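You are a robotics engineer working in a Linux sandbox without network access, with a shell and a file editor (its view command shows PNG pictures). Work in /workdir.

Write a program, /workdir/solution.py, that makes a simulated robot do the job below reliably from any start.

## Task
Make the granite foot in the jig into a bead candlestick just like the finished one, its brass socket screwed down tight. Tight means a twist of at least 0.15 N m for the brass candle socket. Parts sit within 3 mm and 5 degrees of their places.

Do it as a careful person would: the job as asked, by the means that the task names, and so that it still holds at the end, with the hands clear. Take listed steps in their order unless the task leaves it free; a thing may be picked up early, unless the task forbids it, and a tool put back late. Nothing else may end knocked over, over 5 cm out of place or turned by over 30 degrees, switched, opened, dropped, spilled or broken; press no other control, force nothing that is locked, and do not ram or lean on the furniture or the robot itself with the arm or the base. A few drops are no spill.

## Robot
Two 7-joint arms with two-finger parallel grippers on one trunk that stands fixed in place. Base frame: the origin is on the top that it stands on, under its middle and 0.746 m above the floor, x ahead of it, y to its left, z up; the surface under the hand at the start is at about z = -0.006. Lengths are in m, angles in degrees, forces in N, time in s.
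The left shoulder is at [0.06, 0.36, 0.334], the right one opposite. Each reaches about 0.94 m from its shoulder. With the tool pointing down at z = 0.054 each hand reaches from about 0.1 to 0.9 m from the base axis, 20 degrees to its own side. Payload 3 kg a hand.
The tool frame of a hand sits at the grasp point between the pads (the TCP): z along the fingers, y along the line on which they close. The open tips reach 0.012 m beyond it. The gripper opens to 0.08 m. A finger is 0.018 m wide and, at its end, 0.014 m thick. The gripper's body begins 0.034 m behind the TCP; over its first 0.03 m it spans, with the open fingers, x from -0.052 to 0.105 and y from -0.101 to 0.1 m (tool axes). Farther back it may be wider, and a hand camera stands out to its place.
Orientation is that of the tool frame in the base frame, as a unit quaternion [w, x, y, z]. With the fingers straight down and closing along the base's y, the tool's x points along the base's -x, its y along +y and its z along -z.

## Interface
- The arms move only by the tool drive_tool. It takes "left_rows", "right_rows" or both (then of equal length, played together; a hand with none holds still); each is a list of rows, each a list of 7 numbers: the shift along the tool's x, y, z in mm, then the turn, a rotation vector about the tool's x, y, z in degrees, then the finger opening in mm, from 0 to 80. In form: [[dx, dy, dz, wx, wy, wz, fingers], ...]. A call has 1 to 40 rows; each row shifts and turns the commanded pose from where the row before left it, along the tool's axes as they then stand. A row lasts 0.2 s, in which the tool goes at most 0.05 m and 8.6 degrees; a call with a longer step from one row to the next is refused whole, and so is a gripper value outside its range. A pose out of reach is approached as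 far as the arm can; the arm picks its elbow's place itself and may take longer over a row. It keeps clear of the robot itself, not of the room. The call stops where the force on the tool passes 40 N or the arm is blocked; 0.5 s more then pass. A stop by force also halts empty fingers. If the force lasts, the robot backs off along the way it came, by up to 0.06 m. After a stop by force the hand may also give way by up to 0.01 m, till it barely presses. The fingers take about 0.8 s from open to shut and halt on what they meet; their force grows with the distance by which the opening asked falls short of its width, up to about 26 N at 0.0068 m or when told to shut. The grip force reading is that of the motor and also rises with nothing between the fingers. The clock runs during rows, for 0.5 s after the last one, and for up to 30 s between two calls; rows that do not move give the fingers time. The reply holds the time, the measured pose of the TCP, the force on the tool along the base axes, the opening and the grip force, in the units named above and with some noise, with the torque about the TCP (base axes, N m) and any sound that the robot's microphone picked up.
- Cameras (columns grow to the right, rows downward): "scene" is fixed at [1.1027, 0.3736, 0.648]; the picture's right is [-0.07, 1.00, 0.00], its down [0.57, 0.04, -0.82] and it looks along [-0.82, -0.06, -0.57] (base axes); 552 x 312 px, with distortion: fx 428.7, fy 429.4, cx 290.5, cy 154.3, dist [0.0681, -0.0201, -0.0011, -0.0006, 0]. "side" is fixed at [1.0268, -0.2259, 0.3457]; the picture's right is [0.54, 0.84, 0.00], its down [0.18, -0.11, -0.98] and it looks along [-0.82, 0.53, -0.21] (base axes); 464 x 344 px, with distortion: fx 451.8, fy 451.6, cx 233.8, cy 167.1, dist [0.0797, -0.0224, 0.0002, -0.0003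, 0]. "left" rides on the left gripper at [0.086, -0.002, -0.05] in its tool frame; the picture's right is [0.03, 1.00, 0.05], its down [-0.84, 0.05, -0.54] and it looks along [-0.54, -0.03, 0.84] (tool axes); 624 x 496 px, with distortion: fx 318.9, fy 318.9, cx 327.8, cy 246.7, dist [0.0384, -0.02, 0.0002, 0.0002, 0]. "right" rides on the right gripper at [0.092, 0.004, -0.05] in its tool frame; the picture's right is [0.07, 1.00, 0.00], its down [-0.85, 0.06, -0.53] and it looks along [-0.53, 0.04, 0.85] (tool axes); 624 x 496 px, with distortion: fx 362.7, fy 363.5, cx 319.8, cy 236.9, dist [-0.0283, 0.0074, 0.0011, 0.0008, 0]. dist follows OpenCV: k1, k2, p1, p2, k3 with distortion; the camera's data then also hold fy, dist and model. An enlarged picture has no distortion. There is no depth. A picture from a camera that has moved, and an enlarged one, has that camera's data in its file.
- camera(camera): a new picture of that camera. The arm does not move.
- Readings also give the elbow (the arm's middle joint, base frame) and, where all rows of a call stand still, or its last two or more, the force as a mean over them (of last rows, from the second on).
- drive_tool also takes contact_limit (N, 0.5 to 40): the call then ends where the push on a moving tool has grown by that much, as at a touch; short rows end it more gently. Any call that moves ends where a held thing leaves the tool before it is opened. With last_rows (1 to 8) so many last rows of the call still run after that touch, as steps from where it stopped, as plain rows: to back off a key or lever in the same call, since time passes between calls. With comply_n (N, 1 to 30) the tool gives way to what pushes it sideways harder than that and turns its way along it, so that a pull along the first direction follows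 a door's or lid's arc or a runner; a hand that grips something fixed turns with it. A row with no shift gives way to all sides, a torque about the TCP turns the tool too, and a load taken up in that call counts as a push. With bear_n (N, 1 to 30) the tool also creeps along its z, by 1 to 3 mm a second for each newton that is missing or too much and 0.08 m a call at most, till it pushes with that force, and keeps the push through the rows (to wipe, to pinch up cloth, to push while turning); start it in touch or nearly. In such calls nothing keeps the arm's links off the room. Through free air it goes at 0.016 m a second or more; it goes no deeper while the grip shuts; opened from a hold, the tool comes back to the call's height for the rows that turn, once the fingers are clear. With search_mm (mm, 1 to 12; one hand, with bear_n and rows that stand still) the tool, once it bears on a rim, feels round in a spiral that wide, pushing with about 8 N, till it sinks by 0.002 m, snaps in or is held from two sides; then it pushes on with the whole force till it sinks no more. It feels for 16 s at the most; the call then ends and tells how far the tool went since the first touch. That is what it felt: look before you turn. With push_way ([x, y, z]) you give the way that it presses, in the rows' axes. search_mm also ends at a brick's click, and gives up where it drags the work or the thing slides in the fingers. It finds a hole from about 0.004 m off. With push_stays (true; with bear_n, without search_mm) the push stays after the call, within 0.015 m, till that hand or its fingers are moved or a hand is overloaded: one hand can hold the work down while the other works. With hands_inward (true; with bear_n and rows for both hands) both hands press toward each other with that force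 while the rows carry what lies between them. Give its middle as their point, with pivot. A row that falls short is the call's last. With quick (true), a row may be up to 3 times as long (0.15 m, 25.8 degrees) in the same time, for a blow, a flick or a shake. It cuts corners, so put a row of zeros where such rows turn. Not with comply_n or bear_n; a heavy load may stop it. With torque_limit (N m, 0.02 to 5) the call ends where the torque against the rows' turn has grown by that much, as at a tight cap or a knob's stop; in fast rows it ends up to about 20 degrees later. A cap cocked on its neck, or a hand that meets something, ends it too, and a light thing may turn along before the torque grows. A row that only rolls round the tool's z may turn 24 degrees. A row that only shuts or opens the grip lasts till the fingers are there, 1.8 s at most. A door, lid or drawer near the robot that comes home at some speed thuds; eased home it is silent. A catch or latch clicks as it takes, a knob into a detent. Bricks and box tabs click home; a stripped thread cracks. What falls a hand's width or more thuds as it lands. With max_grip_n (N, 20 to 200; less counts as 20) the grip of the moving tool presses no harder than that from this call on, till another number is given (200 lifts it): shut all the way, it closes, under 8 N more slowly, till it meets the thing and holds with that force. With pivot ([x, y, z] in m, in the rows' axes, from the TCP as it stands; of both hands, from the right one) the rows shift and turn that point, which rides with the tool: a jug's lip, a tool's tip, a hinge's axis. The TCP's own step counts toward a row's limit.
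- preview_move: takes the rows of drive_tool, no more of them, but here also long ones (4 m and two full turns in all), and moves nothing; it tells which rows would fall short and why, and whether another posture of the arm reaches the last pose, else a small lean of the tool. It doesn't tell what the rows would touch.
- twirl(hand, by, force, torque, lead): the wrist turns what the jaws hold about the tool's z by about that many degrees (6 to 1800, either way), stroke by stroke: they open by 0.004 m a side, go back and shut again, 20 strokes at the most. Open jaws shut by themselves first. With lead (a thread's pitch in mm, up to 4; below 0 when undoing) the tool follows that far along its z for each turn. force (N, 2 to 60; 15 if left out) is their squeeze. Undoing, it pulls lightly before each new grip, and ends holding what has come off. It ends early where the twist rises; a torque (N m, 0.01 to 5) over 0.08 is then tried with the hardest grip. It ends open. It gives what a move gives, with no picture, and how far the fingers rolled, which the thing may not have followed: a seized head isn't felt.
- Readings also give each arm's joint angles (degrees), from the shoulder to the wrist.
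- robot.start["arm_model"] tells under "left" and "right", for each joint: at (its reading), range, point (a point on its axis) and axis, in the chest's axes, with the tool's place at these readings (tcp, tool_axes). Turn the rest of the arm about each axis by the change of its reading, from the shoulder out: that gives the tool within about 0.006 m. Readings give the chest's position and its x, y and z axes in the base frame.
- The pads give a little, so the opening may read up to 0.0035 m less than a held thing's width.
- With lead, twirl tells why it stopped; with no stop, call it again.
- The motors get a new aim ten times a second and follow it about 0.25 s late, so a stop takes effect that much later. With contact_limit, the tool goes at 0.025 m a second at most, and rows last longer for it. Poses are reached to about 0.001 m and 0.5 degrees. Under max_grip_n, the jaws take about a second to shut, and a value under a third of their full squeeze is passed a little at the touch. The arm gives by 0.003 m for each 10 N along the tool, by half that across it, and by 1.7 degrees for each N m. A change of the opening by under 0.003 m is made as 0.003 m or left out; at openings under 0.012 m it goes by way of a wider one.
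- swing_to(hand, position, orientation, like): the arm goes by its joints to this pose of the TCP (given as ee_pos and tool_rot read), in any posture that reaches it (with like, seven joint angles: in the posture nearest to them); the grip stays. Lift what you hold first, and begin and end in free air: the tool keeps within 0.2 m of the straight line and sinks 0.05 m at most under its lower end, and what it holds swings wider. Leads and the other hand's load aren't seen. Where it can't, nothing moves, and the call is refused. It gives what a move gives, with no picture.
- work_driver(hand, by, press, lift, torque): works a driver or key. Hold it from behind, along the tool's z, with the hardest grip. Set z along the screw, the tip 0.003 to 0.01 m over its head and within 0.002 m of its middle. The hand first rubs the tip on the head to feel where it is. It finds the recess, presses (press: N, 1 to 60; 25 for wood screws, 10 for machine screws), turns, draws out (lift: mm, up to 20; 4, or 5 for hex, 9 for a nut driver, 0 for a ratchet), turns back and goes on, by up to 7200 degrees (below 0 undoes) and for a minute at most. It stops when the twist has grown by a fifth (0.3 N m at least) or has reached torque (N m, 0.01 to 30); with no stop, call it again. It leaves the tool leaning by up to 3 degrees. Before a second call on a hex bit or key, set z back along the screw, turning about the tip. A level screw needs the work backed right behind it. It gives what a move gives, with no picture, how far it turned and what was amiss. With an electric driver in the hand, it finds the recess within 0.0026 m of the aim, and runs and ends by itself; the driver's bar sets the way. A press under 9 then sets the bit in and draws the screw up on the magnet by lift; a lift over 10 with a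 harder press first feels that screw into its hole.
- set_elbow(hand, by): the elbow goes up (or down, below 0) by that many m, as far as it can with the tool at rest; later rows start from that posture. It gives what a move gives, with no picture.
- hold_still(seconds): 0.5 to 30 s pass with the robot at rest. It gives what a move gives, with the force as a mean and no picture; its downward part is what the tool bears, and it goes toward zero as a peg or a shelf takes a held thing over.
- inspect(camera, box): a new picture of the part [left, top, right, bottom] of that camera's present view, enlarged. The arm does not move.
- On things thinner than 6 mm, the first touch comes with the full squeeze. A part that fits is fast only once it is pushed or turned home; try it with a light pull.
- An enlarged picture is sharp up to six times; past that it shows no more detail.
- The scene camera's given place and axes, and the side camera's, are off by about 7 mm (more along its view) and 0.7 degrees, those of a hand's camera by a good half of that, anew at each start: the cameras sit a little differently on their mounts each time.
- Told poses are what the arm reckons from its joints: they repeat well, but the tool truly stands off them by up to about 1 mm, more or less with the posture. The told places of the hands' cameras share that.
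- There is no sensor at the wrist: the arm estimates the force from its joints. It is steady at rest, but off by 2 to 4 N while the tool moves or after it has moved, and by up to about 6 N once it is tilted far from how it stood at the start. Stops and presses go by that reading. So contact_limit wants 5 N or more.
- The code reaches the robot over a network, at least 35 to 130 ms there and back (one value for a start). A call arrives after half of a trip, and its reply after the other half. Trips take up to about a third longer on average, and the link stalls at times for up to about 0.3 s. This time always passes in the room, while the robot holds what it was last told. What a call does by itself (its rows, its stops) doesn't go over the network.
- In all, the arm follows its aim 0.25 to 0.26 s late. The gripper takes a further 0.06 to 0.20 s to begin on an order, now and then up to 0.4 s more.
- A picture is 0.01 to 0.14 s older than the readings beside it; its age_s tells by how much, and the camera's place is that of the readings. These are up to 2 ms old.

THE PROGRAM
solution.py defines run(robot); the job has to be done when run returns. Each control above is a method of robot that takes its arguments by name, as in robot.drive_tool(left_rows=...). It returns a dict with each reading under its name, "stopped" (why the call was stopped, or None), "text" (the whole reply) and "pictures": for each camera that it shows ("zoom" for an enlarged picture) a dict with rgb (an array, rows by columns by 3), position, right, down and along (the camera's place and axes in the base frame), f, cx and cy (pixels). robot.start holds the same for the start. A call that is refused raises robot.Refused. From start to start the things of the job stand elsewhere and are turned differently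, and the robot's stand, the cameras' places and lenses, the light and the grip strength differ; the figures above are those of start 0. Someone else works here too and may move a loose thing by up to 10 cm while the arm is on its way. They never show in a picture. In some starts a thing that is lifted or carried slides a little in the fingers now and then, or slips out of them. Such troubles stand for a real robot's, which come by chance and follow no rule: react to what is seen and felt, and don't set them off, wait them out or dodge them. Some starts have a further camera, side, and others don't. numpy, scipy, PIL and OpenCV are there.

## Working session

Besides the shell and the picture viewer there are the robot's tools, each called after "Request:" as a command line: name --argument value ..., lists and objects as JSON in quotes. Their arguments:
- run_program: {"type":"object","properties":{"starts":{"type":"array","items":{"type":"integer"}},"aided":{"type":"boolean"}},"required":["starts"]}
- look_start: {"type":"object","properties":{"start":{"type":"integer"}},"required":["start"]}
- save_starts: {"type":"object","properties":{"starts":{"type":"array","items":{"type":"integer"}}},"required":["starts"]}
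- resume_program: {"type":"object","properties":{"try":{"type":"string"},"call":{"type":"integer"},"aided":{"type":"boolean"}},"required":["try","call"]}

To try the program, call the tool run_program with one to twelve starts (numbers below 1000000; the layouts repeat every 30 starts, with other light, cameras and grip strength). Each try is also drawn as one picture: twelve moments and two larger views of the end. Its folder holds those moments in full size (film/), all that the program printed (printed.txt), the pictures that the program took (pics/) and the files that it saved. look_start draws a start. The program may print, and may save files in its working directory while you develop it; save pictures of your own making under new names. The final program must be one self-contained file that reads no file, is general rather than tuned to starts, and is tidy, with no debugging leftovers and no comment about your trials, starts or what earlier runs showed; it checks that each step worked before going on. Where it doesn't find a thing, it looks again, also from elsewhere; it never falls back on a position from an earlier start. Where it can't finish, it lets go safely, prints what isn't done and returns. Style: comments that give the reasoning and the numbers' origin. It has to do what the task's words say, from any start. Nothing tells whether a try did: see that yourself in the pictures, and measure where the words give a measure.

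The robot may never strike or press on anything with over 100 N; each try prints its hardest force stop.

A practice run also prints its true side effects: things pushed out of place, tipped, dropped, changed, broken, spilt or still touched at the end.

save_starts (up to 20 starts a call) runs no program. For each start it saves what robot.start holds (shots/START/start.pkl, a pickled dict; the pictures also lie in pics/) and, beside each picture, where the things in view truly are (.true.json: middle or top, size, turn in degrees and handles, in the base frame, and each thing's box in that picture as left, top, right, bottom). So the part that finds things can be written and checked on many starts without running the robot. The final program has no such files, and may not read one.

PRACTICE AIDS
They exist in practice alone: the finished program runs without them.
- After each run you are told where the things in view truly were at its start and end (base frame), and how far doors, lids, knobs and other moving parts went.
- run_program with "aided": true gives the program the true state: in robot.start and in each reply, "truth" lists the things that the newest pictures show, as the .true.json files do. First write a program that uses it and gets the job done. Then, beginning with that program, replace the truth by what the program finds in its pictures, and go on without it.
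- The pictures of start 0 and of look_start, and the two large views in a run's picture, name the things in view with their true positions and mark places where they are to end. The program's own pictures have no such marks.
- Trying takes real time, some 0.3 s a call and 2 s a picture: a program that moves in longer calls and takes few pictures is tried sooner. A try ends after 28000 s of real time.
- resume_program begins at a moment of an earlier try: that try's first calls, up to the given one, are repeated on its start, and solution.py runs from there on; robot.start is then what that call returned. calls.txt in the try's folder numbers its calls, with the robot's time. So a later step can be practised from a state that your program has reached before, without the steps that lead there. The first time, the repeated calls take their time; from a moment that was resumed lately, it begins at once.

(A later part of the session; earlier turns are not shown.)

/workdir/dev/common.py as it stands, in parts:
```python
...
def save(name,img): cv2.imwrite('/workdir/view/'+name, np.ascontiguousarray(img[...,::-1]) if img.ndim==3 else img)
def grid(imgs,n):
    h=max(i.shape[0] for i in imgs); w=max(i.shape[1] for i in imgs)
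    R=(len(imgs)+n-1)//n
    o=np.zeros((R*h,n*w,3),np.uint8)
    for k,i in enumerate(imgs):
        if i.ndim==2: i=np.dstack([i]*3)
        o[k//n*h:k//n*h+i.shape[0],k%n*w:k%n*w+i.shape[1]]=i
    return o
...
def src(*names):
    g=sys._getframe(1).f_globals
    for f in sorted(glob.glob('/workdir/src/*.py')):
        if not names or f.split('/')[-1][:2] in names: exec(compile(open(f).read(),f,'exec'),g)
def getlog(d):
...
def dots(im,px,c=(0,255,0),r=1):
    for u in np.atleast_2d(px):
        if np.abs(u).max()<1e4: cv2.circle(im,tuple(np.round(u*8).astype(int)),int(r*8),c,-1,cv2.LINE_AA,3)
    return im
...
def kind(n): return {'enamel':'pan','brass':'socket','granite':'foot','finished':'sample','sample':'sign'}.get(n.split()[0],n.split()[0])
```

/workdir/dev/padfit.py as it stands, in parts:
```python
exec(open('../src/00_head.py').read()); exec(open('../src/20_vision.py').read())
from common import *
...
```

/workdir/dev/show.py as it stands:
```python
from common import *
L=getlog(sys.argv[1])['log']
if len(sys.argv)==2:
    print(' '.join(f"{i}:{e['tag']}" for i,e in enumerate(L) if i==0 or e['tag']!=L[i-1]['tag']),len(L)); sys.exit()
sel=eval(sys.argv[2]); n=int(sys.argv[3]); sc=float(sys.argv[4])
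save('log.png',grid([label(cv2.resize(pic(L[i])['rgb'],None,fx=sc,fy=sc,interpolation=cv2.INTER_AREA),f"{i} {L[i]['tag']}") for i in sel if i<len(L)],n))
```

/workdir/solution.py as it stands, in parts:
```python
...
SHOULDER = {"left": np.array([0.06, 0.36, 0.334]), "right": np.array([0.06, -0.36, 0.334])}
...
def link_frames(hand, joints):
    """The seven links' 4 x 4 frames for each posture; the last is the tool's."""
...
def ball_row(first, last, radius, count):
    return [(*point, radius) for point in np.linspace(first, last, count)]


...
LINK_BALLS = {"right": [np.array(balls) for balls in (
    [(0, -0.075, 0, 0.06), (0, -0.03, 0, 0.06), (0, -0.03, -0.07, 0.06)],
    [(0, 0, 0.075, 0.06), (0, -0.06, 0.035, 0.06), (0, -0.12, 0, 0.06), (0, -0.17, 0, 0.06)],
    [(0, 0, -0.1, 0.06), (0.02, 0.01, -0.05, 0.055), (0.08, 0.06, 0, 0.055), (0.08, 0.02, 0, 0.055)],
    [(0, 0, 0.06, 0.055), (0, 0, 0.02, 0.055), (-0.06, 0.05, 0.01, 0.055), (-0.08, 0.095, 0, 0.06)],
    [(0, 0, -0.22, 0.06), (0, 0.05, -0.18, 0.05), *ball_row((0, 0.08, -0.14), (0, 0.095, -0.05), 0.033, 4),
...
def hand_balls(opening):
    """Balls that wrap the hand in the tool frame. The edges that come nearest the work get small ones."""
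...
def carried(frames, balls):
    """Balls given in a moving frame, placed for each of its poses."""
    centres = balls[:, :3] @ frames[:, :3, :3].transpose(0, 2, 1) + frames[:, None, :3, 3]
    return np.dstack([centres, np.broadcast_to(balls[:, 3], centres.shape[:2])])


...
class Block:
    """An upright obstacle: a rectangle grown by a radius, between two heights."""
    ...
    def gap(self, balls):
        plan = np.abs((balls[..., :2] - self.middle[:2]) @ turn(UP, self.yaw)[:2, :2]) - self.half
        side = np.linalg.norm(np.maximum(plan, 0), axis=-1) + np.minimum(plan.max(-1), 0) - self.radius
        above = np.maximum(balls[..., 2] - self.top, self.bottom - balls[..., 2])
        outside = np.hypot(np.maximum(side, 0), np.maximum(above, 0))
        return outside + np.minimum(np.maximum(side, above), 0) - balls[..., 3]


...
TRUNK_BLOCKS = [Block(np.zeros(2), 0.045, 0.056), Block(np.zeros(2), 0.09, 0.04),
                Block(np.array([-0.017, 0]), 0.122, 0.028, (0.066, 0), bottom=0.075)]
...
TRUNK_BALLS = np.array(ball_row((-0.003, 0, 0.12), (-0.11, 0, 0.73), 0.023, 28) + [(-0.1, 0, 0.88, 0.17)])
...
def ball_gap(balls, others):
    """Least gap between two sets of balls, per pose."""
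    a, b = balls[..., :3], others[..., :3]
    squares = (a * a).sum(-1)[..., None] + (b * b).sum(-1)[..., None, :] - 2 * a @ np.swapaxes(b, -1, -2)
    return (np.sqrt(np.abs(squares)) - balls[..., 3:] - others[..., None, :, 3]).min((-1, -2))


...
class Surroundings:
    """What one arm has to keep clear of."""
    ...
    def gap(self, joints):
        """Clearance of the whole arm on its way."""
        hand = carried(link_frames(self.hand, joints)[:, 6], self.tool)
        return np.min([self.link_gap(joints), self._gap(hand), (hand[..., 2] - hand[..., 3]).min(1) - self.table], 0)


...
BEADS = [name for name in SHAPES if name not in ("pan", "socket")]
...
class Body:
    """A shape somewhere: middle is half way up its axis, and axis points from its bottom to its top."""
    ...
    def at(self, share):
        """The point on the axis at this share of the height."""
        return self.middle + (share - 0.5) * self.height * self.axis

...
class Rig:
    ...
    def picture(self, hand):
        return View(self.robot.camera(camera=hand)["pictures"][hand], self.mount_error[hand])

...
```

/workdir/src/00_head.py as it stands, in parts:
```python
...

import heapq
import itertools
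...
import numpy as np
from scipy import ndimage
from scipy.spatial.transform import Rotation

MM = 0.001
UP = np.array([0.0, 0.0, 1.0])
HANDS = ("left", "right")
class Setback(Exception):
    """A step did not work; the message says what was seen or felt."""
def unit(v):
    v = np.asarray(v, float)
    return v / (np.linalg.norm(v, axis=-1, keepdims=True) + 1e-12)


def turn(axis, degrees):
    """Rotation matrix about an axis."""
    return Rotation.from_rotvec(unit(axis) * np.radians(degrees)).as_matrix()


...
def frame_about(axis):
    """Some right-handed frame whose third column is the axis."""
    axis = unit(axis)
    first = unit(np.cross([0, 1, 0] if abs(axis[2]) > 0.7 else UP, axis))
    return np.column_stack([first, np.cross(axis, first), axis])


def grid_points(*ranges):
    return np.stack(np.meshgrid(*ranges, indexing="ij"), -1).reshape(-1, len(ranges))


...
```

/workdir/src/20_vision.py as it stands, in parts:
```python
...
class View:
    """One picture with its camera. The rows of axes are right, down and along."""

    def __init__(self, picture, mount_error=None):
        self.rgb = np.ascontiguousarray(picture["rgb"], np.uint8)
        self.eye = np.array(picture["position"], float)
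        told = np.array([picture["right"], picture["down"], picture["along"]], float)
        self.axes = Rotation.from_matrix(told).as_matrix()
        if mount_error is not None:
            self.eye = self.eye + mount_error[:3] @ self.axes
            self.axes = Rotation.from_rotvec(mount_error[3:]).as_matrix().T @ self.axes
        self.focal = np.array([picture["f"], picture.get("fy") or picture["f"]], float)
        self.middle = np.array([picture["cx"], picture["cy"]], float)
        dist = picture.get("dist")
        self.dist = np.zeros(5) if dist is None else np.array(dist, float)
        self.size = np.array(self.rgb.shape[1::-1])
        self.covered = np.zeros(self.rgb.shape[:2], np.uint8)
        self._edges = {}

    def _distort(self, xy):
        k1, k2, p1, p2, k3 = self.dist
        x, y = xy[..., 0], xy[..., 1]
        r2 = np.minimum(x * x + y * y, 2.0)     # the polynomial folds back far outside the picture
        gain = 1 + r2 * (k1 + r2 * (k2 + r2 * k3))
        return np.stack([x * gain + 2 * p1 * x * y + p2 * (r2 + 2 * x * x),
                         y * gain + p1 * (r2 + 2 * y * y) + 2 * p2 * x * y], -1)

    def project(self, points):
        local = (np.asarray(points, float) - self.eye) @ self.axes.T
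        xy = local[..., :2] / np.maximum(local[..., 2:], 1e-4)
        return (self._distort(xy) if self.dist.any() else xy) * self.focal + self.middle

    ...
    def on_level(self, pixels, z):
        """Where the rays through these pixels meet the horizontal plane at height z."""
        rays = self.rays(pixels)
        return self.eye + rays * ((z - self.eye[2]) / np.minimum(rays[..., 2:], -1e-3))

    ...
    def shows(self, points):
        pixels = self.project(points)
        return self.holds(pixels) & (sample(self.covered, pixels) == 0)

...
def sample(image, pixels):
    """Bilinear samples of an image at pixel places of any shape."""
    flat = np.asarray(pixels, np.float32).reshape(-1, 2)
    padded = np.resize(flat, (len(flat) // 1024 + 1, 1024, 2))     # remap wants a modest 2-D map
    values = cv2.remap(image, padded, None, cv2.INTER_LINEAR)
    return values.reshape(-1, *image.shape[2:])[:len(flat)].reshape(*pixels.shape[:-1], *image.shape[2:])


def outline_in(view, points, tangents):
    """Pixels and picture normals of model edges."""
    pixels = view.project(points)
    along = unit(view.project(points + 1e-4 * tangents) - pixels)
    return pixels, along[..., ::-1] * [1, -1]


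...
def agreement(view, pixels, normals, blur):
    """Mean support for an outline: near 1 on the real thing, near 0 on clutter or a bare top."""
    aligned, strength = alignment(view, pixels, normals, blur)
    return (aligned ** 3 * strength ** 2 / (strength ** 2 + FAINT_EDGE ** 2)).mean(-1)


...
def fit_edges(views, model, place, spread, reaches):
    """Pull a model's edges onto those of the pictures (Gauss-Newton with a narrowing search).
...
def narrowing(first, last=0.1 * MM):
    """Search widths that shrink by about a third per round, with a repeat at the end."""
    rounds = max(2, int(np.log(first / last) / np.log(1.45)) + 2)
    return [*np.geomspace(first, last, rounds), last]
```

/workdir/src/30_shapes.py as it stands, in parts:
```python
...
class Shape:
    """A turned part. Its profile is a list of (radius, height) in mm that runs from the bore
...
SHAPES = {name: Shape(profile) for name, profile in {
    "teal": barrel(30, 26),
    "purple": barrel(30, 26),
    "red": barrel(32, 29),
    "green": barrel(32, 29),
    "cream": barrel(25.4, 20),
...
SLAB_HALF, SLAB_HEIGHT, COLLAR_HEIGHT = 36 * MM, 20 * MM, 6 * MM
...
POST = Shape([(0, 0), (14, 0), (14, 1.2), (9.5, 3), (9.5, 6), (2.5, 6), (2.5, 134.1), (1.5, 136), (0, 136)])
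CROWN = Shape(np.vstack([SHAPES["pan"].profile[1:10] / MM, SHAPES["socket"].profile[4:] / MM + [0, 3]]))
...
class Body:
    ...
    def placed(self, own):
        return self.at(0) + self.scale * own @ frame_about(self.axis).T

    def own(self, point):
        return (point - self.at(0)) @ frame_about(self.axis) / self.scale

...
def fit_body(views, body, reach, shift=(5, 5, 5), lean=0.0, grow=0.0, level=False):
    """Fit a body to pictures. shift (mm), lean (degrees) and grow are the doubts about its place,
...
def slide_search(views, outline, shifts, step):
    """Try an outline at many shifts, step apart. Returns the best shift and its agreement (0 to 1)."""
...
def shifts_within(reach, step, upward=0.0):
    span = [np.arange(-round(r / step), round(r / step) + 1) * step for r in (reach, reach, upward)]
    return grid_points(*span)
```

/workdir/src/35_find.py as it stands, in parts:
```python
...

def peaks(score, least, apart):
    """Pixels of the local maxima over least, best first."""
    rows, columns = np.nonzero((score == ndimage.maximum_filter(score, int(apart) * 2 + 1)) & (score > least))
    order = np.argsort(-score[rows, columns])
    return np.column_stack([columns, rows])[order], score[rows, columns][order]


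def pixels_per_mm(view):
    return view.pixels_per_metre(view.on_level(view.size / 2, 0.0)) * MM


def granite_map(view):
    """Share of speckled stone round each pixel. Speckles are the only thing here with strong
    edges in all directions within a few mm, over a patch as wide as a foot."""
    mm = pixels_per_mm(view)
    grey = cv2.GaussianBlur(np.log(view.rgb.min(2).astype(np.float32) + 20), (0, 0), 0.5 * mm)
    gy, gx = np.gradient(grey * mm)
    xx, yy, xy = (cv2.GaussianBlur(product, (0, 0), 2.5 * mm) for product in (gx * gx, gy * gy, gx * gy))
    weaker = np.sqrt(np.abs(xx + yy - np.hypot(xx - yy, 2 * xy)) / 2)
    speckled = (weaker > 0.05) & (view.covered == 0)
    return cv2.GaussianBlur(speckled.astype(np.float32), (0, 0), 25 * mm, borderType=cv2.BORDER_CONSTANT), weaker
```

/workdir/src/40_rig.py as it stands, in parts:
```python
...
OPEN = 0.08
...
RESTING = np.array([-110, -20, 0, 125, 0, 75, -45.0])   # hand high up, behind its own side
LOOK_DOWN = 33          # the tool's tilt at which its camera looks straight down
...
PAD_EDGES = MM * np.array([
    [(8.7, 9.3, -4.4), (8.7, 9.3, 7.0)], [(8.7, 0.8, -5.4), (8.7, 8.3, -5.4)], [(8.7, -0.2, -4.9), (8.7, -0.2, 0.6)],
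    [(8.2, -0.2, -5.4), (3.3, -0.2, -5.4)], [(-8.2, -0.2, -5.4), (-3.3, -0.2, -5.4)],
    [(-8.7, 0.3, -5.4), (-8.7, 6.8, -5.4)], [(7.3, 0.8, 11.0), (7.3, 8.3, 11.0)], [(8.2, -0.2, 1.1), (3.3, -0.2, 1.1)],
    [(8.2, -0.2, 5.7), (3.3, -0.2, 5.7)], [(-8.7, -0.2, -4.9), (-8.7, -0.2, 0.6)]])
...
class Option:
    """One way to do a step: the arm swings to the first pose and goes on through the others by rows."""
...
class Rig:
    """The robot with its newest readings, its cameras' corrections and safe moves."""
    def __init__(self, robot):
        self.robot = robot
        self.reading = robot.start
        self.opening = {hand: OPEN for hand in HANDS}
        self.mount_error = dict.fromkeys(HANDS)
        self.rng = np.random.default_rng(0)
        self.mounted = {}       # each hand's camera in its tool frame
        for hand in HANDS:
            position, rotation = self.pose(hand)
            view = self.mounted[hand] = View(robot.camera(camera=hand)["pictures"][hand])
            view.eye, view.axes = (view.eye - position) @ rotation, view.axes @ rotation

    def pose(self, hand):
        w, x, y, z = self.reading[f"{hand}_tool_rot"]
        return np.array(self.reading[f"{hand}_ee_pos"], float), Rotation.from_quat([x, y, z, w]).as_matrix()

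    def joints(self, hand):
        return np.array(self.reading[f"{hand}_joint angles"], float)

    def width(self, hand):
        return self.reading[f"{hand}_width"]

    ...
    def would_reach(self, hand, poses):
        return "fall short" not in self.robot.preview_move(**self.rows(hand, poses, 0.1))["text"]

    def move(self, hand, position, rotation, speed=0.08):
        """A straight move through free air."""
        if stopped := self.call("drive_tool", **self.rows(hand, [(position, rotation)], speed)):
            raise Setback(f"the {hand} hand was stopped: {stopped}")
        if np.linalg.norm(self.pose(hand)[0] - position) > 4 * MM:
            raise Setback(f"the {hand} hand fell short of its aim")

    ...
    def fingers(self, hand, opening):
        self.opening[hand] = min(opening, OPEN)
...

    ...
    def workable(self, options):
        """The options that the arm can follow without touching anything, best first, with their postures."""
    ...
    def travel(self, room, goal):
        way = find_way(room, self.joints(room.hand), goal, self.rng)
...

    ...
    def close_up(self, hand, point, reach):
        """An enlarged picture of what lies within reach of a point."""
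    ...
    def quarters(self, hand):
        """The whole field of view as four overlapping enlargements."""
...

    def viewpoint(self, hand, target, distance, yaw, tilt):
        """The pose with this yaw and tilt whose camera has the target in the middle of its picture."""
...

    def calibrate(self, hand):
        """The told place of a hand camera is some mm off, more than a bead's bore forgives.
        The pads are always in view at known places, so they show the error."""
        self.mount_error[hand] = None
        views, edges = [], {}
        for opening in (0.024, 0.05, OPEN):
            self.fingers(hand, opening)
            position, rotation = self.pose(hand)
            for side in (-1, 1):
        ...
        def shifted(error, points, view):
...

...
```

View /workdir/view/o.png

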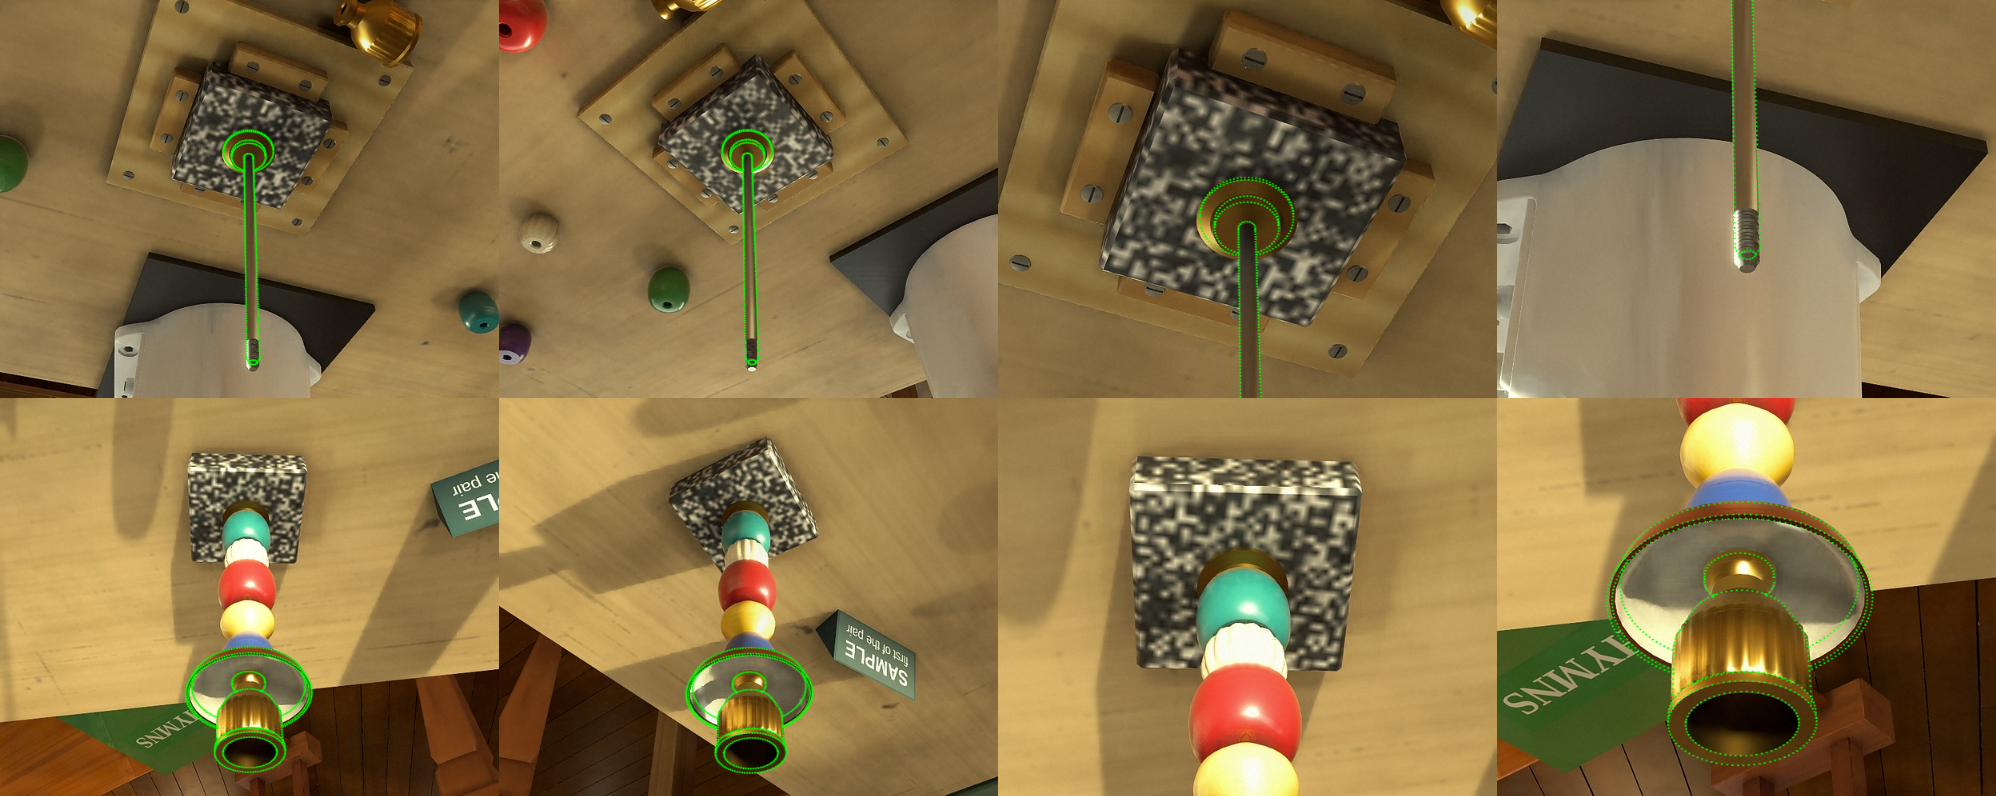

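```bash
cd /workdir; python - <<'EOF'
s=open('src/20_vision.py').read()
old=s[s.index('    def __init__(self, picture, mount_error=None):'):s.index('        self.focal =')]
s=s.replace(old,'''    def __init__(self, picture, mount_error=(0,) * 6):
        self.rgb = np.ascontiguousarray(picture["rgb"], np.uint8)
        self.told_eye = np.array(picture["position"], float)
        self.told_axes = Rotation.from_matrix([picture["right"], picture["down"], picture["along"]]).as_matrix()
        self.correct(np.array(mount_error, float))
''')
s=s.replace('''    def _distort(''','''    def correct(self, mount_error):
        """mount_error is a shift and a rotation vector, both in the camera's told axes."""
        self.eye = self.told_eye + mount_error[:3] @ self.told_axes
        self.axes = Rotation.from_rotvec(mount_error[3:]).as_matrix().T @ self.told_axes

    def _distort(''',1)
s+='''

def common_features(first, second):
    """Pixels in two pictures from above that show the same small marks."""
    sift = cv2.SIFT_create(600, contrastThreshold=0.02)
    keys, descriptions = zip(*(sift.detectAndCompute(view.rgb, None) for view in (first, second)))
    if not all(keys):
        return np.zeros((2, 0, 2))
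    matches = cv2.BFMatcher(crossCheck=True).match(*descriptions)
    pixels = np.array([[keys[0][m.queryIdx].pt for m in matches], [keys[1][m.trainIdx].pt for m in matches]])
    return pixels[:, np.linalg.norm(first.on_level(pixels[0], 0) - second.on_level(pixels[1], 0), axis=1) < 0.04]
'''
open('src/20_vision.py','w').write(s)

s=open('src/00_head.py').read()
s=s.replace("from scipy import ndimage\n","from scipy import ndimage\nfrom scipy.optimize import least_squares\n")
open('src/00_head.py','w').write(s)

s=open('src/40_rig.py').read()
s=s.replace("self.mount_error = dict.fromkeys(HANDS)","self.mount_error = {hand: np.zeros(6) for hand in HANDS}")
s=s[:s.index('    def calibrate(')]+'''    def calibrate(self, hand, before, after):
        """The told pose of a hand camera is off by more than a bead's bore forgives.

        The finger pads, at known places close by, show how it is shifted. How it is tilted
        shows far off: before and after are pictures from one place with the hand turned round."""
        edges = {}
        for opening in (0.024, 0.05, OPEN):
            self.fingers(hand, opening)
            position, rotation = self.pose(hand)
            for side in (-1, 1):
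                lines = position + (PAD_EDGES + [0, self.width(hand) / 2, 0]) * [1, side, 1] @ rotation.T
                edges[self.close_up(hand, lines[1].mean(0), 0.018)] = (
                    np.linspace(lines[:, 0], lines[:, 1], 8).reshape(-1, 3),
                    np.tile(unit(lines[:, 1] - lines[:, 0]), (8, 1)))

        def fit_pads(first):
            def place(x, points, view):
                shift, rotation = (first + x)[:3], Rotation.from_rotvec((first + x)[3:]).as_matrix()
                return view.eye + ((points - view.eye) @ view.axes.T - shift) @ rotation @ view.axes

            x, found = fit_edges(edges, lambda x, view: edges[view], place,
                                 [4 * MM] * 3 + [1e-8, 1e-8, 0.01], narrowing(0.6 * MM, 0.06 * MM))
            return first + x, found

        shifts = grid_points(*[np.arange(-7, 7.1, step) * MM for step in (0.5, 0.5, 1.4)])
        support = sum(agreement(view, view.project(points - (shifts @ view.axes)[:, None]),
                                outline_in(view, points, tangents)[1], 3.0)
                      for view, (points, tangents) in edges.items())
        error, found = max((fit_pads(np.r_[shift, 0, 0, 0]) for shift in shifts[np.argsort(-support)[:12:3]]),
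                           key=lambda fit: fit[1])
        marks = [(pair, common_features(*pair)) for pair in itertools.product(before, after)]
        if found < 0.3 or sum(pixels.shape[1] for _, pixels in marks) < 20:
            raise Setback(f"the {hand} camera shows too little to be checked")

        def tilted(tilt):
            """The error with this tilt, taken about the pads so that they stay where they are seen."""
            return error + np.r_[np.cross([*tilt, 0], self.mounted[hand].axes @ self.mounted[hand].eye), tilt, 0]

        def mismatch(tilt):
            for view in before + after:
                view.correct(tilted(tilt))
            return np.vstack([a.on_level(pixels[0], 0) - b.on_level(pixels[1], 0) for (a, b), pixels in marks]).ravel()

        tilt = least_squares(mismatch, [0, 0], loss="soft_l1", f_scale=0.3 * MM, gtol=None).x
        self.mount_error[hand] = fit_pads(tilted(tilt))[0]
'''
open('src/40_rig.py','w').write(s)

s=open('src/35_find.py').read()
s=s[:s.index('def granite_map')]+'''def granite_places(views):
    """Where slabs of speckled stone may be, likeliest first. Little else has strong edges
    in all directions within a few mm, all over a patch as wide as a foot."""
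    found = []
    for view in views:
        mm = pixels_per_mm(view)
        grey = cv2.GaussianBlur(np.log(view.rgb.min(2).astype(np.float32) + 20), (0, 0), 0.5 * mm)
        gy, gx = np.gradient(grey * mm)
        xx, yy, xy = (cv2.GaussianBlur(product, (0, 0), 2.5 * mm) for product in (gx * gx, gy * gy, gx * gy))
        weaker = np.sqrt(np.abs(xx + yy - np.hypot(xx - yy, 2 * xy)) / 2)
        speckled = ((weaker > 0.07) & (view.covered == 0)).astype(np.float32)
        pixels, shares = peaks(cv2.GaussianBlur(speckled, (0, 0), 25 * mm, borderType=cv2.BORDER_CONSTANT), 0.3, 40 * mm)
        found += zip(shares, view.on_level(pixels, SLAB_HEIGHT))
    return [place for _, place in well_apart(found, lambda entry: entry[1], 0.08)]


def well_apart(scored, place_of, distance):
    """Of entries that begin with a score, the best at each place."""
    kept = []
    for entry in sorted(scored, key=lambda entry: -entry[0]):
        if all(apart(place_of(entry), place_of(other)) > distance for other in kept):
            kept.append(entry)
    return kept
'''
s=s.replace("def peaks(score, least, apart):","def peaks(score, least, spacing):").replace("int(apart) * 2","int(spacing) * 2")
open('src/35_find.py','w').write(s)
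s=open('src/00_head.py').read()
s=s.replace('''def turn(''','''def apart(a, b):
    """Distance seen from above."""
    return np.linalg.norm(np.asarray(a)[..., :2] - np.asarray(b)[..., :2], axis=-1)


def at_height(point, z):
    return np.array([point[0], point[1], z], float)


def heading(yaw):
    return np.array([np.cos(np.radians(yaw)), np.sin(np.radians(yaw)), 0.0])


def turn(''',1)
open('src/00_head.py','w').write(s)
EOF
cat > src/50_bench.py <<'EOF'


# ---------------------------------------------------------------------------
# The bench: what stands where, and looking to find out
# ---------------------------------------------------------------------------

def other(hand):
    return HANDS[hand == "left"]


class Bench:
    def __init__(self, rig):
        self.rig = rig
        scene = View(rig.robot.start["pictures"]["scene"])
        aim = scene.on_level(scene.middle, 0)       # the scene camera is aimed roughly at the work
        self.middle = np.clip(aim, [0.25, -0.55, 0], [0.45, 0.55, 0])
        self.seen_radius = -1.0     # nothing is surveyed yet, so the arms stay high
        self.table = 0.0
        self.scale = 1.0
        self.post = None            # the collar and rod of the foot in the jig
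        self.jig_yaw = 0.0
        self.sample = None          # the pan and socket of the finished candlestick
        self.loose = {}
        self.clutter = []
        self.stack = []

    # Getting about

    def blocks(self, without=None):
        return []

    def room(self, hand, tool=None, without=None, other_joints=RESTING):
        """The surroundings of one arm; as a rule the other one rests meanwhile."""
        frames = link_frames(other(hand), other_joints)
        balls = LINK_BALLS[other(hand)] + [np.array([(0, 0, -0.07, 0.125)])]
        other_arm = np.vstack([carried(frames[:, i], link)[0] for i, link in enumerate(balls)])
        return Surroundings(hand, hand_balls(OPEN) if tool is None else tool, self.blocks(without),
                            other_arm, self.table, self.middle, self.seen_radius)

    def rest(self, hand):
        if np.abs(self.rig.joints(hand) - RESTING).max() > 15:
            self.rig.travel(self.room(hand, other_joints=self.rig.joints(other(hand))), RESTING)

    def go(self, options, purpose):
        """Swing to the first pose of the best option that turns out to be reachable."""
        reason = "no posture is clear"
        for option in itertools.islice(self.rig.workable(options), 8):
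            try:
                self.rest(other(option.hand))
                self.rig.travel(replace(option.room, blocks=self.blocks()), option.joints)
                if len(option.poses) == 1 or self.rig.would_reach(option.hand, option.poses[1:]):
                    return option
                reason = "the arm would fall short"
            except Setback as setback:
                reason = setback
        raise Setback(f"could not get into place to {purpose}: {reason}")

    # Looking

    def look_down(self, point, height, hands=HANDS, yaws=range(0, 360, 30)):
        """Put a camera over a point, or as near as it gets. Returns the hand, the place and the yaw."""
        rooms = [self.room(hand) for hand in hands]
        for away in (0, 0.08, 0.16, 0.3):
            places = [at_height(point + away * heading(way), 0) for way in range(0, 360 if away else 1, 60)]
            options = [Option(room, [self.rig.viewpoint(room.hand, place, height, yaw, LOOK_DOWN)], 0, (place, yaw))
                       for room in rooms for place in places for yaw in yaws]
            with contextlib.suppress(Setback):
                option = self.go(options, "look down")
                return option.hand, *option.detail
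        raise Setback("no camera gets over the place to be looked at")

    def look_aslant(self, point, distance, reach, hands=HANDS):
        """Close-ups of an upright thing from two sides, some 45 degrees from above."""
        views, yaws = [], range(0, 360, 15)
        for _ in range(2):
            options = [Option(room, [self.rig.viewpoint(room.hand, point, distance, yaw, -12)], 0, yaw)
                       for room in map(self.room, hands) for yaw in yaws]
            option = self.go([o for o in options if self.in_sight(point, o.poses[0][0])], "look from the side")
            views.append(self.rig.close_up(option.hand, point, reach))
            hands = [option.hand]
            yaws = [option.detail + side * more for side in (-1, 1) for more in range(50, 131, 20)]
        return views

    @staticmethod
    def in_sight(point, eye):
        """Whether the robot's trunk leaves a hand's breadth round the line of sight free."""
        line = np.array(ball_row(point, eye, 0.05, 12))
        return min(ball_gap(line, TRUNK_BALLS), *(block.gap(line).min() for block in TRUNK_BLOCKS)) > 0

    def check_cameras(self):
        """Calibrate both hand cameras over the work. Returns the pictures taken for it."""
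        for hand in HANDS:
            position, rotation = self.rig.pose(hand)
            self.rig.move(hand, at_height(position, max(position[2], 0.33)), rotation)
        views = []
        for hand in sorted(HANDS, key=lambda hand: -apart(SHOULDER[hand], self.middle)):
            for share in (0, 0.3, 0.6, 1):      # failing that, ever nearer to where this arm works at ease
                point = self.middle + share * (SHOULDER[hand] * [1, 0.5, 0] + [0.35, 0, 0] - self.middle)
                with contextlib.suppress(Setback):
                    _, point, yaw = self.look_down(point, 0.56, [hand])
                    before = self.rig.quarters(hand)
                    self.look_down(point, 0.56, [hand], range(yaw + 120, yaw + 241, 30))
                    after = self.rig.quarters(hand)
                    self.rig.calibrate(hand, before, after)
                    views += before + after
                    break
            else:
                raise Setback(f"the {hand} camera could not be checked")
        return views

    def lookouts(self):
        """Places to look down from, nearest to the work first; together they show all that is in reach."""
        places = grid_points([0.2, 0.55], np.arange(-0.7, 0.71, 0.35), [0])
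        return sorted([*places, *grid_points([-0.1], [-0.65, -0.18, 0.18, 0.65], [0])],
                      key=lambda place: apart(place, self.middle))

    def find_candlesticks(self, views):
        """Tell the bare foot from the finished candlestick; both stand on speckled slabs."""
        tried = []
        for lookout in self.lookouts():
            for place in granite_places(views):
                known = [body.middle for body in (self.post, self.sample) if body]
                if len(known) < 2 and all(apart(place, p) > 0.08 for p in known) \
                        and sum(apart(place, p) < 0.04 for p in tried) < 2:
                    tried.append(place)
                    with contextlib.suppress(Setback):
                        self.examine(place)
            if self.post and self.sample:
                return
            views = self.rig.quarters(self.look_down(lookout, 0.56)[0])
        raise Setback("did not find " + ("the finished candlestick" if self.post else "the foot in its jig"))

    def examine(self, place):
        views = self.look_aslant(at_height(place, 0.09), 0.4, 0.11)
        fits = []
        for body in (Body("post", POST, at_height(place, 0.09), UP, 1.0),
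                     Body("sample", CROWN, at_height(place, 0.16), UP, 1.0)):
            body.middle += slide_search(views, body.outline, shifts_within(0.028, 2 * MM, 0.02), 2 * MM)[0]
            fits.append(fit_body(views, body, 2.5 * MM, grow=0.05))
        body, found = max(fits, key=lambda fit: fit[1])
        if found > 0.28:
            setattr(self, body.name, body)
EOF
cat > dev/debug.py <<'EOF'

# ---- dev only
import pickle, time, traceback, functools, sys
LOG=[]; TR={}; TAG=['init']; DBG={}
def spy(robot):
    def keep(hand,rep):
        p=dict(list(rep['pictures'].values())[0]); p['rgb']=cv2.imencode('.png',p['rgb'],[cv2.IMWRITE_PNG_COMPRESSION,1])[1]
        rig=DBG.get('rig'); rd=rig.reading if rig else robot.start
        f=sys._getframe(2); names=[]
        while f:
            if f.f_code.co_name not in ('enlarged','close_up','<listcomp>','wrapped','run','<module>','_run') and f.f_code.co_filename.endswith('solution.py'): names.append(f.f_code.co_name)
            f=f.f_back
        LOG.append(dict(tag=TAG[0]+' '+'<'.join(names[:2]),pic=p,hand=hand,err=rig.mount_error[hand].copy() if rig else None,t=rd['t'],
            truth={t['name']:t for t in rd.get('truth') or []},reading={k:v for k,v in rd.items() if k.startswith(HANDS)}))
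        return rep
    for t in robot.start.get('truth') or []: TR[t['name']]=t
    class R:
        def __getattr__(s,k): return getattr(robot,k)
        def camera(s,camera): return keep(camera,robot.camera(camera=camera))
        def inspect(s,camera,box): return keep(camera,robot.inspect(camera=camera,box=box))
    return R()
def after(owner,name,fn):
    old=getattr(owner,name) if isinstance(owner,type) else owner[name]
    @functools.wraps(old)
    def wrapped(*a,**k):
        r=old(*a,**k); fn(r,*a,**k); return r
    setattr(owner,name,wrapped) if isinstance(owner,type) else owner.__setitem__(name,wrapped)
def now(): return '%d/%d'%(DBG['rig'].reading['t'],len(LOG))
after(Rig,'__init__',lambda r,s,*a:DBG.update(rig=s))
after(Bench,'__init__',lambda r,s,*a:DBG.update(bench=s))
after(Rig,'calibrate',lambda r,s,h,*a:print(now(),'cal',h,(s.mount_error[h]*1000).round(1)))
def _sb(s,m): Exception.__init__(s,m); print(now(),'!',str(m)[:150])
Setback.__init__=_sb
def dump(): pickle.dump(dict(log=LOG,truth=TR),open('log.pkl','wb'))
EOF
cat > dev/collect2.py <<'EOF'
def run(robot):
    t0=time.time()
    try:
        rig=Rig(spy(robot)); b=Bench(rig)
        b.find_candlesticks(b.check_cameras())
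        for body,n in ((b.post,'granite foot'),(b.sample,'finished candlestick')):
            t=TR.get(n); print(now(),n,body.at(1).round(4),round(body.scale,3),t and ((body.at(1)-np.r_[t['centre'][:2],t['foot_top_z'][1]])*1000).round(1))
        b.middle=b.post.middle; TAG[0]='over'
        h,p,y=b.look_down(b.middle,0.5); rig.quarters(h)
        b.look_down(p,0.5,[h],range(y+120,y+241,30)); rig.quarters(h)
        b.seen_radius=0.55; Bench.blocks=lambda s,w=None:[Block(b.post.middle,0.18,0.02),Block(b.middle,0.045,0.6),Block(b.sample.middle,0.21,0.04)]
        TAG[0]='post'; b.look_aslant(b.post.middle,0.22,0.075)
        TAG[0]='sample'; b.look_aslant(at_height(b.sample.middle,0.09),0.22,0.085)
        if CLOSE:
          for n,t in TR.items():
            if n.split()[0] in BEADS+['enamel','brass']:
                TAG[0]=n.split()[0]; P=np.array(t['centre']); r=0.035 if 'pan' in n else 0.026
                with contextlib.suppress(Setback):
                    rig.close_up(b.look_down(P,0.2)[0],P,r); b.look_aslant(P,0.2,r)
    except Exception: traceback.print_exc()
    dump(); print('real',round(time.time()-t0))
CLOSE=True
EOF
cat src/*.py dev/debug.py dev/collect2.py > solution.py; sed -i 's/^import heapq/import contextlib\nimport heapq/' src/00_head.py solution.py; python -c "import solution"
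```

```text
(no output)
```

Request:
run_program --starts '[30,39,50]' --aided true

```text
start 30: the program ran to its end; ended at 105 s after 83 calls; force stops 0; side effects: none; picture: runs/014_start30/film.png
truly, at the start (base frame, m): teal clay bead middle [0.192, 0.188, 0.008], turned 170.0 degrees; cream clay bead middle [0.317, 0.585, 0.004], turned 0.0 degrees; red clay bead middle [0.42, 0.464, 0.009], turned 79.0 degrees; yellow clay bead middle [0.409, 0.684, 0.006], turned 34.0 degrees; blue clay bead middle [0.455, 0.231, 0.006], turned 123.0 degrees; enamel drip pan middle [0.39, 0.615, 0.0], turned 54.0 degrees; brass candle socket middle [0.376, 0.386, 0.009], turned 82.0 degrees; finished candlestick middle [0.55, 0.485, 0.085], turned -102.0 degrees; granite foot middle [0.29, 0.421, 0.082], turned -91.0 degrees; sample sign middle [0.559, 0.644, 0.015], turned -76.0 degrees; letter o block middle [0.383, -0.135, 0.006], turned -86.0 degrees; green clay bead middle [0.22, 0.556, 0.009], turned -110.0 degrees; letter d block middle [0.475, -0.205, 0.006], turned -100.0 degrees; letter y block middle [0.308, -0.134, 0.006], turned -91.0 degrees; purple clay bead middle [0.253, 0.708, 0.008], turned -86.0 degrees; letter s block middle [0.377, -0.22, 0.007], turned -92.0 degrees
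truly, at the end (base frame, m): teal clay bead middle [0.192, 0.188, 0.008], turned 170.0 degrees; cream clay bead middle [0.317, 0.585, 0.004], turned 0.0 degrees; red clay bead middle [0.42, 0.464, 0.009], turned 79.0 degrees; yellow clay bead middle [0.409, 0.684, 0.006], turned 34.0 degrees; blue clay bead middle [0.455, 0.231, 0.006], turned 123.0 degrees; enamel drip pan middle [0.39, 0.615, 0.0], turned 54.0 degrees; brass candle socket middle [0.376, 0.386, 0.009], turned 82.0 degrees; granite foot middle [0.29, 0.421, 0.082], turned -91.0 degrees; green clay bead middle [0.22, 0.556, 0.009], turned -110.0 degrees; finished candlestick middle [0.55, 0.485, 0.085], turned -102.0 degrees; purple clay bead middle [0.253, 0.708, 0.008], turned -86.0 degrees; sample sign middle [0.559, 0.644, 0.015], turned -76.0 degrees
15/6 ! could not get into place to look down: no posture is clear
32/16 cal right [-1.7  0.   8.   1.   1.1 -4.5]
60/30 cal left [-0.8 -2.6  1.8  3.7  5.1  0.5]
79/34 granite foot [0.2898 0.421  0.1606] 1.013 [-0.2  0.  -0.4]
79/34 finished candlestick [0.5499 0.4841 0.1753] 0.957 [-0.1 -0.9  0.3]
105/43 ! could not get into place to look from the side: no posture is clear
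Traceback (most recent call last):
  File "solution.py", line 1169, in run
    TAG[0]='post'; b.look_aslant(b.post.middle,0.22,0.075)
                   ~~~~~~~~~~~~~^^^^^^^^^^^^^^^^^^^^^^^^^^
  File "solution.py", line 1059, in look_aslant
    option = self.go([o for o in options if self.in_sight(point, o.poses[0][0])], "look from the side")
  File "solution.py", line 1037, in go
    raise Setback(f"could not get into place to {purpose}: {reason}")
<run_path>.Setback: could not get into place to look from the side: no posture is clear
real 98

start 39: the program ran to its end; ended at 102 s after 82 calls; force stops 0; side effects: none; picture: runs/014_start39/film.png
truly, at the start (base frame, m): teal clay bead middle [0.318, -0.02, 0.005], turned -50.0 degrees; cream clay bead middle [0.474, -0.078, 0.003], turned 25.0 degrees; red clay bead middle [0.254, -0.182, 0.007], turned -44.0 degrees; yellow clay bead middle [0.519, -0.348, 0.004], turned -18.0 degrees; blue clay bead middle [0.454, -0.315, 0.004], turned -63.0 degrees; enamel drip pan middle [0.319, -0.237, -0.002], turned -6.0 degrees; brass candle socket middle [0.581, -0.066, 0.007], turned 169.0 degrees; green clay bead middle [0.52, -0.282, 0.007], turned 178.0 degrees; purple clay bead middle [0.627, -0.369, 0.005], turned -169.0 degrees; sample sign middle [0.431, -0.566, 0.012], turned 121.0 degrees; granite foot middle [0.407, -0.179, 0.076], turned 141.0 degrees; finished candlestick middle [0.213, -0.418, 0.09], turned 117.0 degrees
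truly, at the end (base frame, m): teal clay bead middle [0.318, -0.02, 0.005], turned -50.0 degrees; cream clay bead middle [0.474, -0.078, 0.003], turned 25.0 degrees; red clay bead middle [0.254, -0.182, 0.007], turned -44.0 degrees; yellow clay bead middle [0.519, -0.348, 0.004], turned -18.0 degrees; blue clay bead middle [0.454, -0.315, 0.004], turned -63.0 degrees; enamel drip pan middle [0.319, -0.237, -0.002], turned -6.0 degrees; brass candle socket middle [0.581, -0.066, 0.007], turned 169.0 degrees; finished candlestick middle [0.213, -0.418, 0.09], turned 117.0 degrees; granite foot middle [0.407, -0.179, 0.076], turned 141.0 degrees; sample sign middle [0.431, -0.566, 0.012], turned 121.0 degrees; green clay bead middle [0.52, -0.282, 0.007], turned 178.0 degrees; purple clay bead middle [0.627, -0.369, 0.005], turned -169.0 degrees
10/6 ! could not get into place to look down: no posture is clear
24/16 cal left [-1.3  0.7 -0.3  1.1 -4.2  0.9]
52/30 cal right [-1.2 -0.4  1.7 -2.   0.4  0.9]
68/34 granite foot [ 0.4073 -0.1777  0.1578] 1.007 [0.3 1.3 7.8]
68/34 finished candlestick [ 0.2134 -0.4172  0.1866] 0.985 [ 0.4  0.8 -0.4]
101/45 ! could not get into place to look from the side: no posture is clear
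Traceback (most recent call last):
  File "solution.py", line 1170, in run
    TAG[0]='sample'; b.look_aslant(at_height(b.sample.middle,0.09),0.22,0.085)
                     ~~~~~~~~~~~~~^^^^^^^^^^^^^^^^^^^^^^^^^^^^^^^^^^^^^^^^^^^^
  File "solution.py", line 1059, in look_aslant
    option = self.go([o for o in options if self.in_sight(point, o.poses[0][0])], "look from the side")
  File "solution.py", line 1037, in go
    raise Setback(f"could not get into place to {purpose}: {reason}")
<run_path>.Setback: could not get into place to look from the side: no posture is clear
real 101

start 50: the program ran to its end; ended at 264 s after 178 calls; force stops 0; side effects: none; picture: runs/014_start50/film.png
truly, at the start (base frame, m): teal clay bead middle [0.368, 0.123, 0.004], turned 103.0 degrees; cream clay bead middle [0.328, -0.12, 0.001], turned -61.0 degrees; red clay bead middle [0.201, -0.161, 0.006], turned -37.0 degrees; yellow clay bead middle [0.403, 0.057, 0.002], turned 47.0 degrees; blue clay bead middle [0.282, 0.206, 0.002], turned 173.0 degrees; enamel drip pan middle [0.428, -0.033, -0.003], turned 124.0 degrees; brass candle socket middle [0.478, -0.154, 0.006], turned -135.0 degrees; sample sign middle [0.549, 0.155, 0.01], turned -26.0 degrees; finished candlestick middle [0.561, -0.022, 0.078], turned -90.0 degrees; purple clay bead middle [0.301, 0.29, 0.004], turned -64.0 degrees; green clay bead middle [0.267, 0.14, 0.006], turned -141.0 degrees; granite foot middle [0.281, -0.013, 0.077], turned -92.0 degrees
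truly, at the end (base frame, m): teal clay bead middle [0.368, 0.123, 0.004], turned 103.0 degrees; cream clay bead middle [0.328, -0.12, 0.001], turned -61.0 degrees; red clay bead middle [0.201, -0.161, 0.006], turned -37.0 degrees; yellow clay bead middle [0.403, 0.057, 0.002], turned 47.0 degrees; blue clay bead middle [0.282, 0.206, 0.002], turned 173.0 degrees; enamel drip pan middle [0.428, -0.033, -0.003], turned 124.0 degrees; brass candle socket middle [0.478, -0.154, 0.006], turned -135.0 degrees; green clay bead middle [0.267, 0.14, 0.006], turned -141.0 degrees; granite foot middle [0.281, -0.013, 0.077], turned -92.0 degrees; purple clay bead middle [0.301, 0.29, 0.004], turned -64.0 degrees; sample sign middle [0.549, 0.155, 0.01], turned -26.0 degrees; finished candlestick middle [0.561, -0.022, 0.078], turned -90.0 degrees
23/16 cal left [ 2.4  3.9 -4.8 10.   5.4  2.8]
57/30 cal right [-1.   3.3  3.2  7.7  1.7 -0.5]
77/34 granite foot [ 0.2806 -0.0135  0.1529] 0.991 [-0.4 -0.5 -0.1]
77/34 finished candlestick [ 0.5604 -0.0222  0.1625] 0.926 [-0.6 -0.2 -1.5]
real 211
```

```bash
cd /workdir/dev; python show.py 014_start50 | cut -c1-900; cat > prof.py <<'EOF'
from common import *
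src()
D=getlog('014_start50'); L=D['log']; I=[]
S=0.985
def refine(V,b,sig=0.6):
    for it in range(3):
        sh=b.shape; n=len(sh.profile); F=frame_about(b.axis)
        def model(x,v):
            p,t=sh.edges(b.own(v.eye),0.6*MM); k=v.shows(b.placed(p)); return p[k],t[k]*1e-4
        def place(x,own,v):
            r=np.hypot(own[:,0],own[:,1]); q=np.c_[r,own[:,2]]
            f=np.clip(((q[:,None]-sh.profile[:-1])*sh.runs).sum(2)/(sh.runs**2).sum(1),0,1)
            k=np.linalg.norm(q[:,None]-sh.profile[:-1]-f[...,None]*sh.runs,axis=2).argmin(1); f=f[np.arange(len(k)),k][:,None]
            d=x[:2*n].reshape(n,2); d=d[k]*(1-f)+d[k+1]*f
            o=own+np.c_[own[:,:2]/r[:,None]*d[:,:1],d[:,1]]
            i=V.index(v); return b.placed(o)+x[2*n+2*i:2*n+2*i+2]@v.axes[:2]
        x,f=fit_edges(V,model,place,[sig*MM*0.2]*(2*n)+[MM]*(2*len(V)),narrowing(0.7*MM if it==0 else 0.4*MM))
        ims=[dots(v.rgb.copy(),v.project(place(x,model(x,v)[0][::2],v)),r=0.7) for v in V]
        base=b.at(0); b=replace(b,shape=Shape(np.maximum((sh.profile+x[:2*n].reshape(n,2))/MM,[0,-9]))); b.middle=base+b.axis*b.height/2
        for i,v in enumerate(V): v.eye=v.eye-x[2*n+2*i:2*n+2*i+2]@v.axes[:2]
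    print('  ',round(f,2),[(round(float(r),1),round(float(z),1)) for r,z in b.shape.profile/MM]); return ims
for n,t in D['truth'].items():
    k=kind(n); V=[view(e) for e in L if e['tag'].split()[0]==n.split()[0]]
    if k=='foot': V=[view(e) for e in L if e['tag'].startswith('post')]; b=Body(k,POST,np.array([.2806,-.0135,0.086]),UP,S)
    elif not V: continue
    else: b=Body(k,SHAPES[k],np.array(t['centre']),UP,S)
    if k=='socket':
        r=[(slide_search(V,replace(b,axis=heading(y)).outline,shifts_within(.004,MM),2*MM),y) for y in range(0,360,10)]
        (s,a),y=max(r,key=lambda r:r[0][1]); b=replace(b,axis=heading(y),middle=b.middle+s)
    b,f=fit_body(V,b,1.5*MM,grow=0.03,lean=5*(k=='socket'))
    print(k,len(V),round(f,2),round(b.scale,3),((b.middle-t['centre'])*1000).round(1),b.axis.round(3))
    b,f=fit_body(V,replace(b,scale=S),1*MM)
    ims=refine(V,b)
    if k not in('green','purple'): I+=[i[:,70:-70] for i in ims[:2]]
save('o.png',cv2.resize(grid(I,6),None,fx=.68,fy=.68,interpolation=cv2.INTER_AREA))
EOF
python prof.py
```

```text
0:init __init__ 2:init quarters<check_cameras 10:init calibrate<check_cameras 16:init quarters<check_cameras 24:init calibrate<check_cameras 30:init look_aslant<examine 34:over quarters 42:post look_aslant 44:sample look_aslant 46:teal  47:teal look_aslant 49:cream  50:cream look_aslant 52:red  53:red look_aslant 55:yellow  56:yellow look_aslant 58:blue  59:blue look_aslant 61:enamel  62:enamel look_aslant 64:brass  65:brass look_aslant 67:purple  68:purple look_aslant 70:green  71:green look_aslant 73
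teal 3 0.3 0.982 [-0.5 -0.  -0.2] [-0. -0.  1.]
   0.84 [(2.7, 13.0), (2.8, 1.2), (4.2, 0.0), (10.6, -0.0), (13.0, 2.1), (14.6, 7.1), (15.0, 12.9), (14.5, 18.7), (13.0, 23.8), (10.4, 26.0), (3.8, 26.0), (2.9, 25.1), (2.6, 13.0)]
cream 3 0.22 0.981 [-0.2  0.  -0. ] [-0. -0.  1.]
   0.46 [(2.8, 10.0), (2.8, 1.2), (4.2, 0.0), (9.0, 0.0), (11.0, 2.4), (12.5, 6.0), (12.8, 9.7), (12.4, 14.5), (11.1, 17.6), (9.4, 19.4), (3.8, 20.0), (2.9, 19.1), (2.7, 10.0)]
red 3 0.3 0.948 [-0.5 -0.5  0.1] [ 0. -0.  1.]
   0.6 [(2.7, 14.5), (2.8, 1.2), (4.2, 0.0), (10.9, 0.5), (13.7, 4.2), (15.3, 8.4), (16.0, 14.5), (15.5, 19.8), (13.4, 25.1), (10.7, 28.5), (3.8, 29.1), (2.9, 28.2), (2.5, 14.5)]
yellow 3 0.37 0.972 [-0.3  0.6  1.4] [ 0. -0.  1.]
   0.85 [(3.0, 11.0), (2.9, 1.3), (4.2, 0.0), (6.5, 0.1), (13.3, 8.0), (13.8, 10.9), (13.3, 13.9), (6.4, 21.8), (3.8, 21.9), (2.9, 21.0), (3.1, 11.0)]
blue 3 0.38 0.979 [-0.2 -0.7  0.2] [0. 0. 1.]
   0.8 [(3.1, 11.0), (2.9, 1.2), (4.2, 0.0), (6.9, 0.0), (11.4, 6.3), (13.0, 10.4), (14.3, 17.0), (14.2, 20.5), (12.8, 22.0), (3.8, 22.1), (2.9, 21.1), (3.2, 11.0)]
pan 3 0.48 0.975 [-0.  -0.1 -0.4] [0. 0. 1.]
   0.73 [(3.1, 1.5), (2.9, 1.2), (10.0, 0.0), (19.0, 2.0), (26.3, 6.3), (27.7, 11.2), (26.6, 11.3), (25.0, 7.8), (19.0, 4.2), (10.0, 3.0), (2.9, 3.3), (3.0, 1.5)]
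socket 3 0.31 0.987 [-0.7  0.1 -1.1] [0.705 0.709 0.001]
   0.56 [(0.0, 9.0), (2.4, 9.0), (2.8, 0.8), (3.6, -0.1), (8.0, 0.0), (8.0, 1.8), (6.0, 5.0), (6.4, 9.0), (10.9, 12.7), (14.0, 19.1), (14.4, 34.8), (14.5, 34.8), (14.4, 36.9), (10.9, 37.0), (10.9, 18.0), (0.0, 18.0)]Traceback (most recent call last):
  File "/workdir/dev/prof.py", line 26, in <module>
    else: b=Body(k,SHAPES[k],np.array(t['centre']),UP,S)
                   ~~~~~~^^^
KeyError: 'sign'
```

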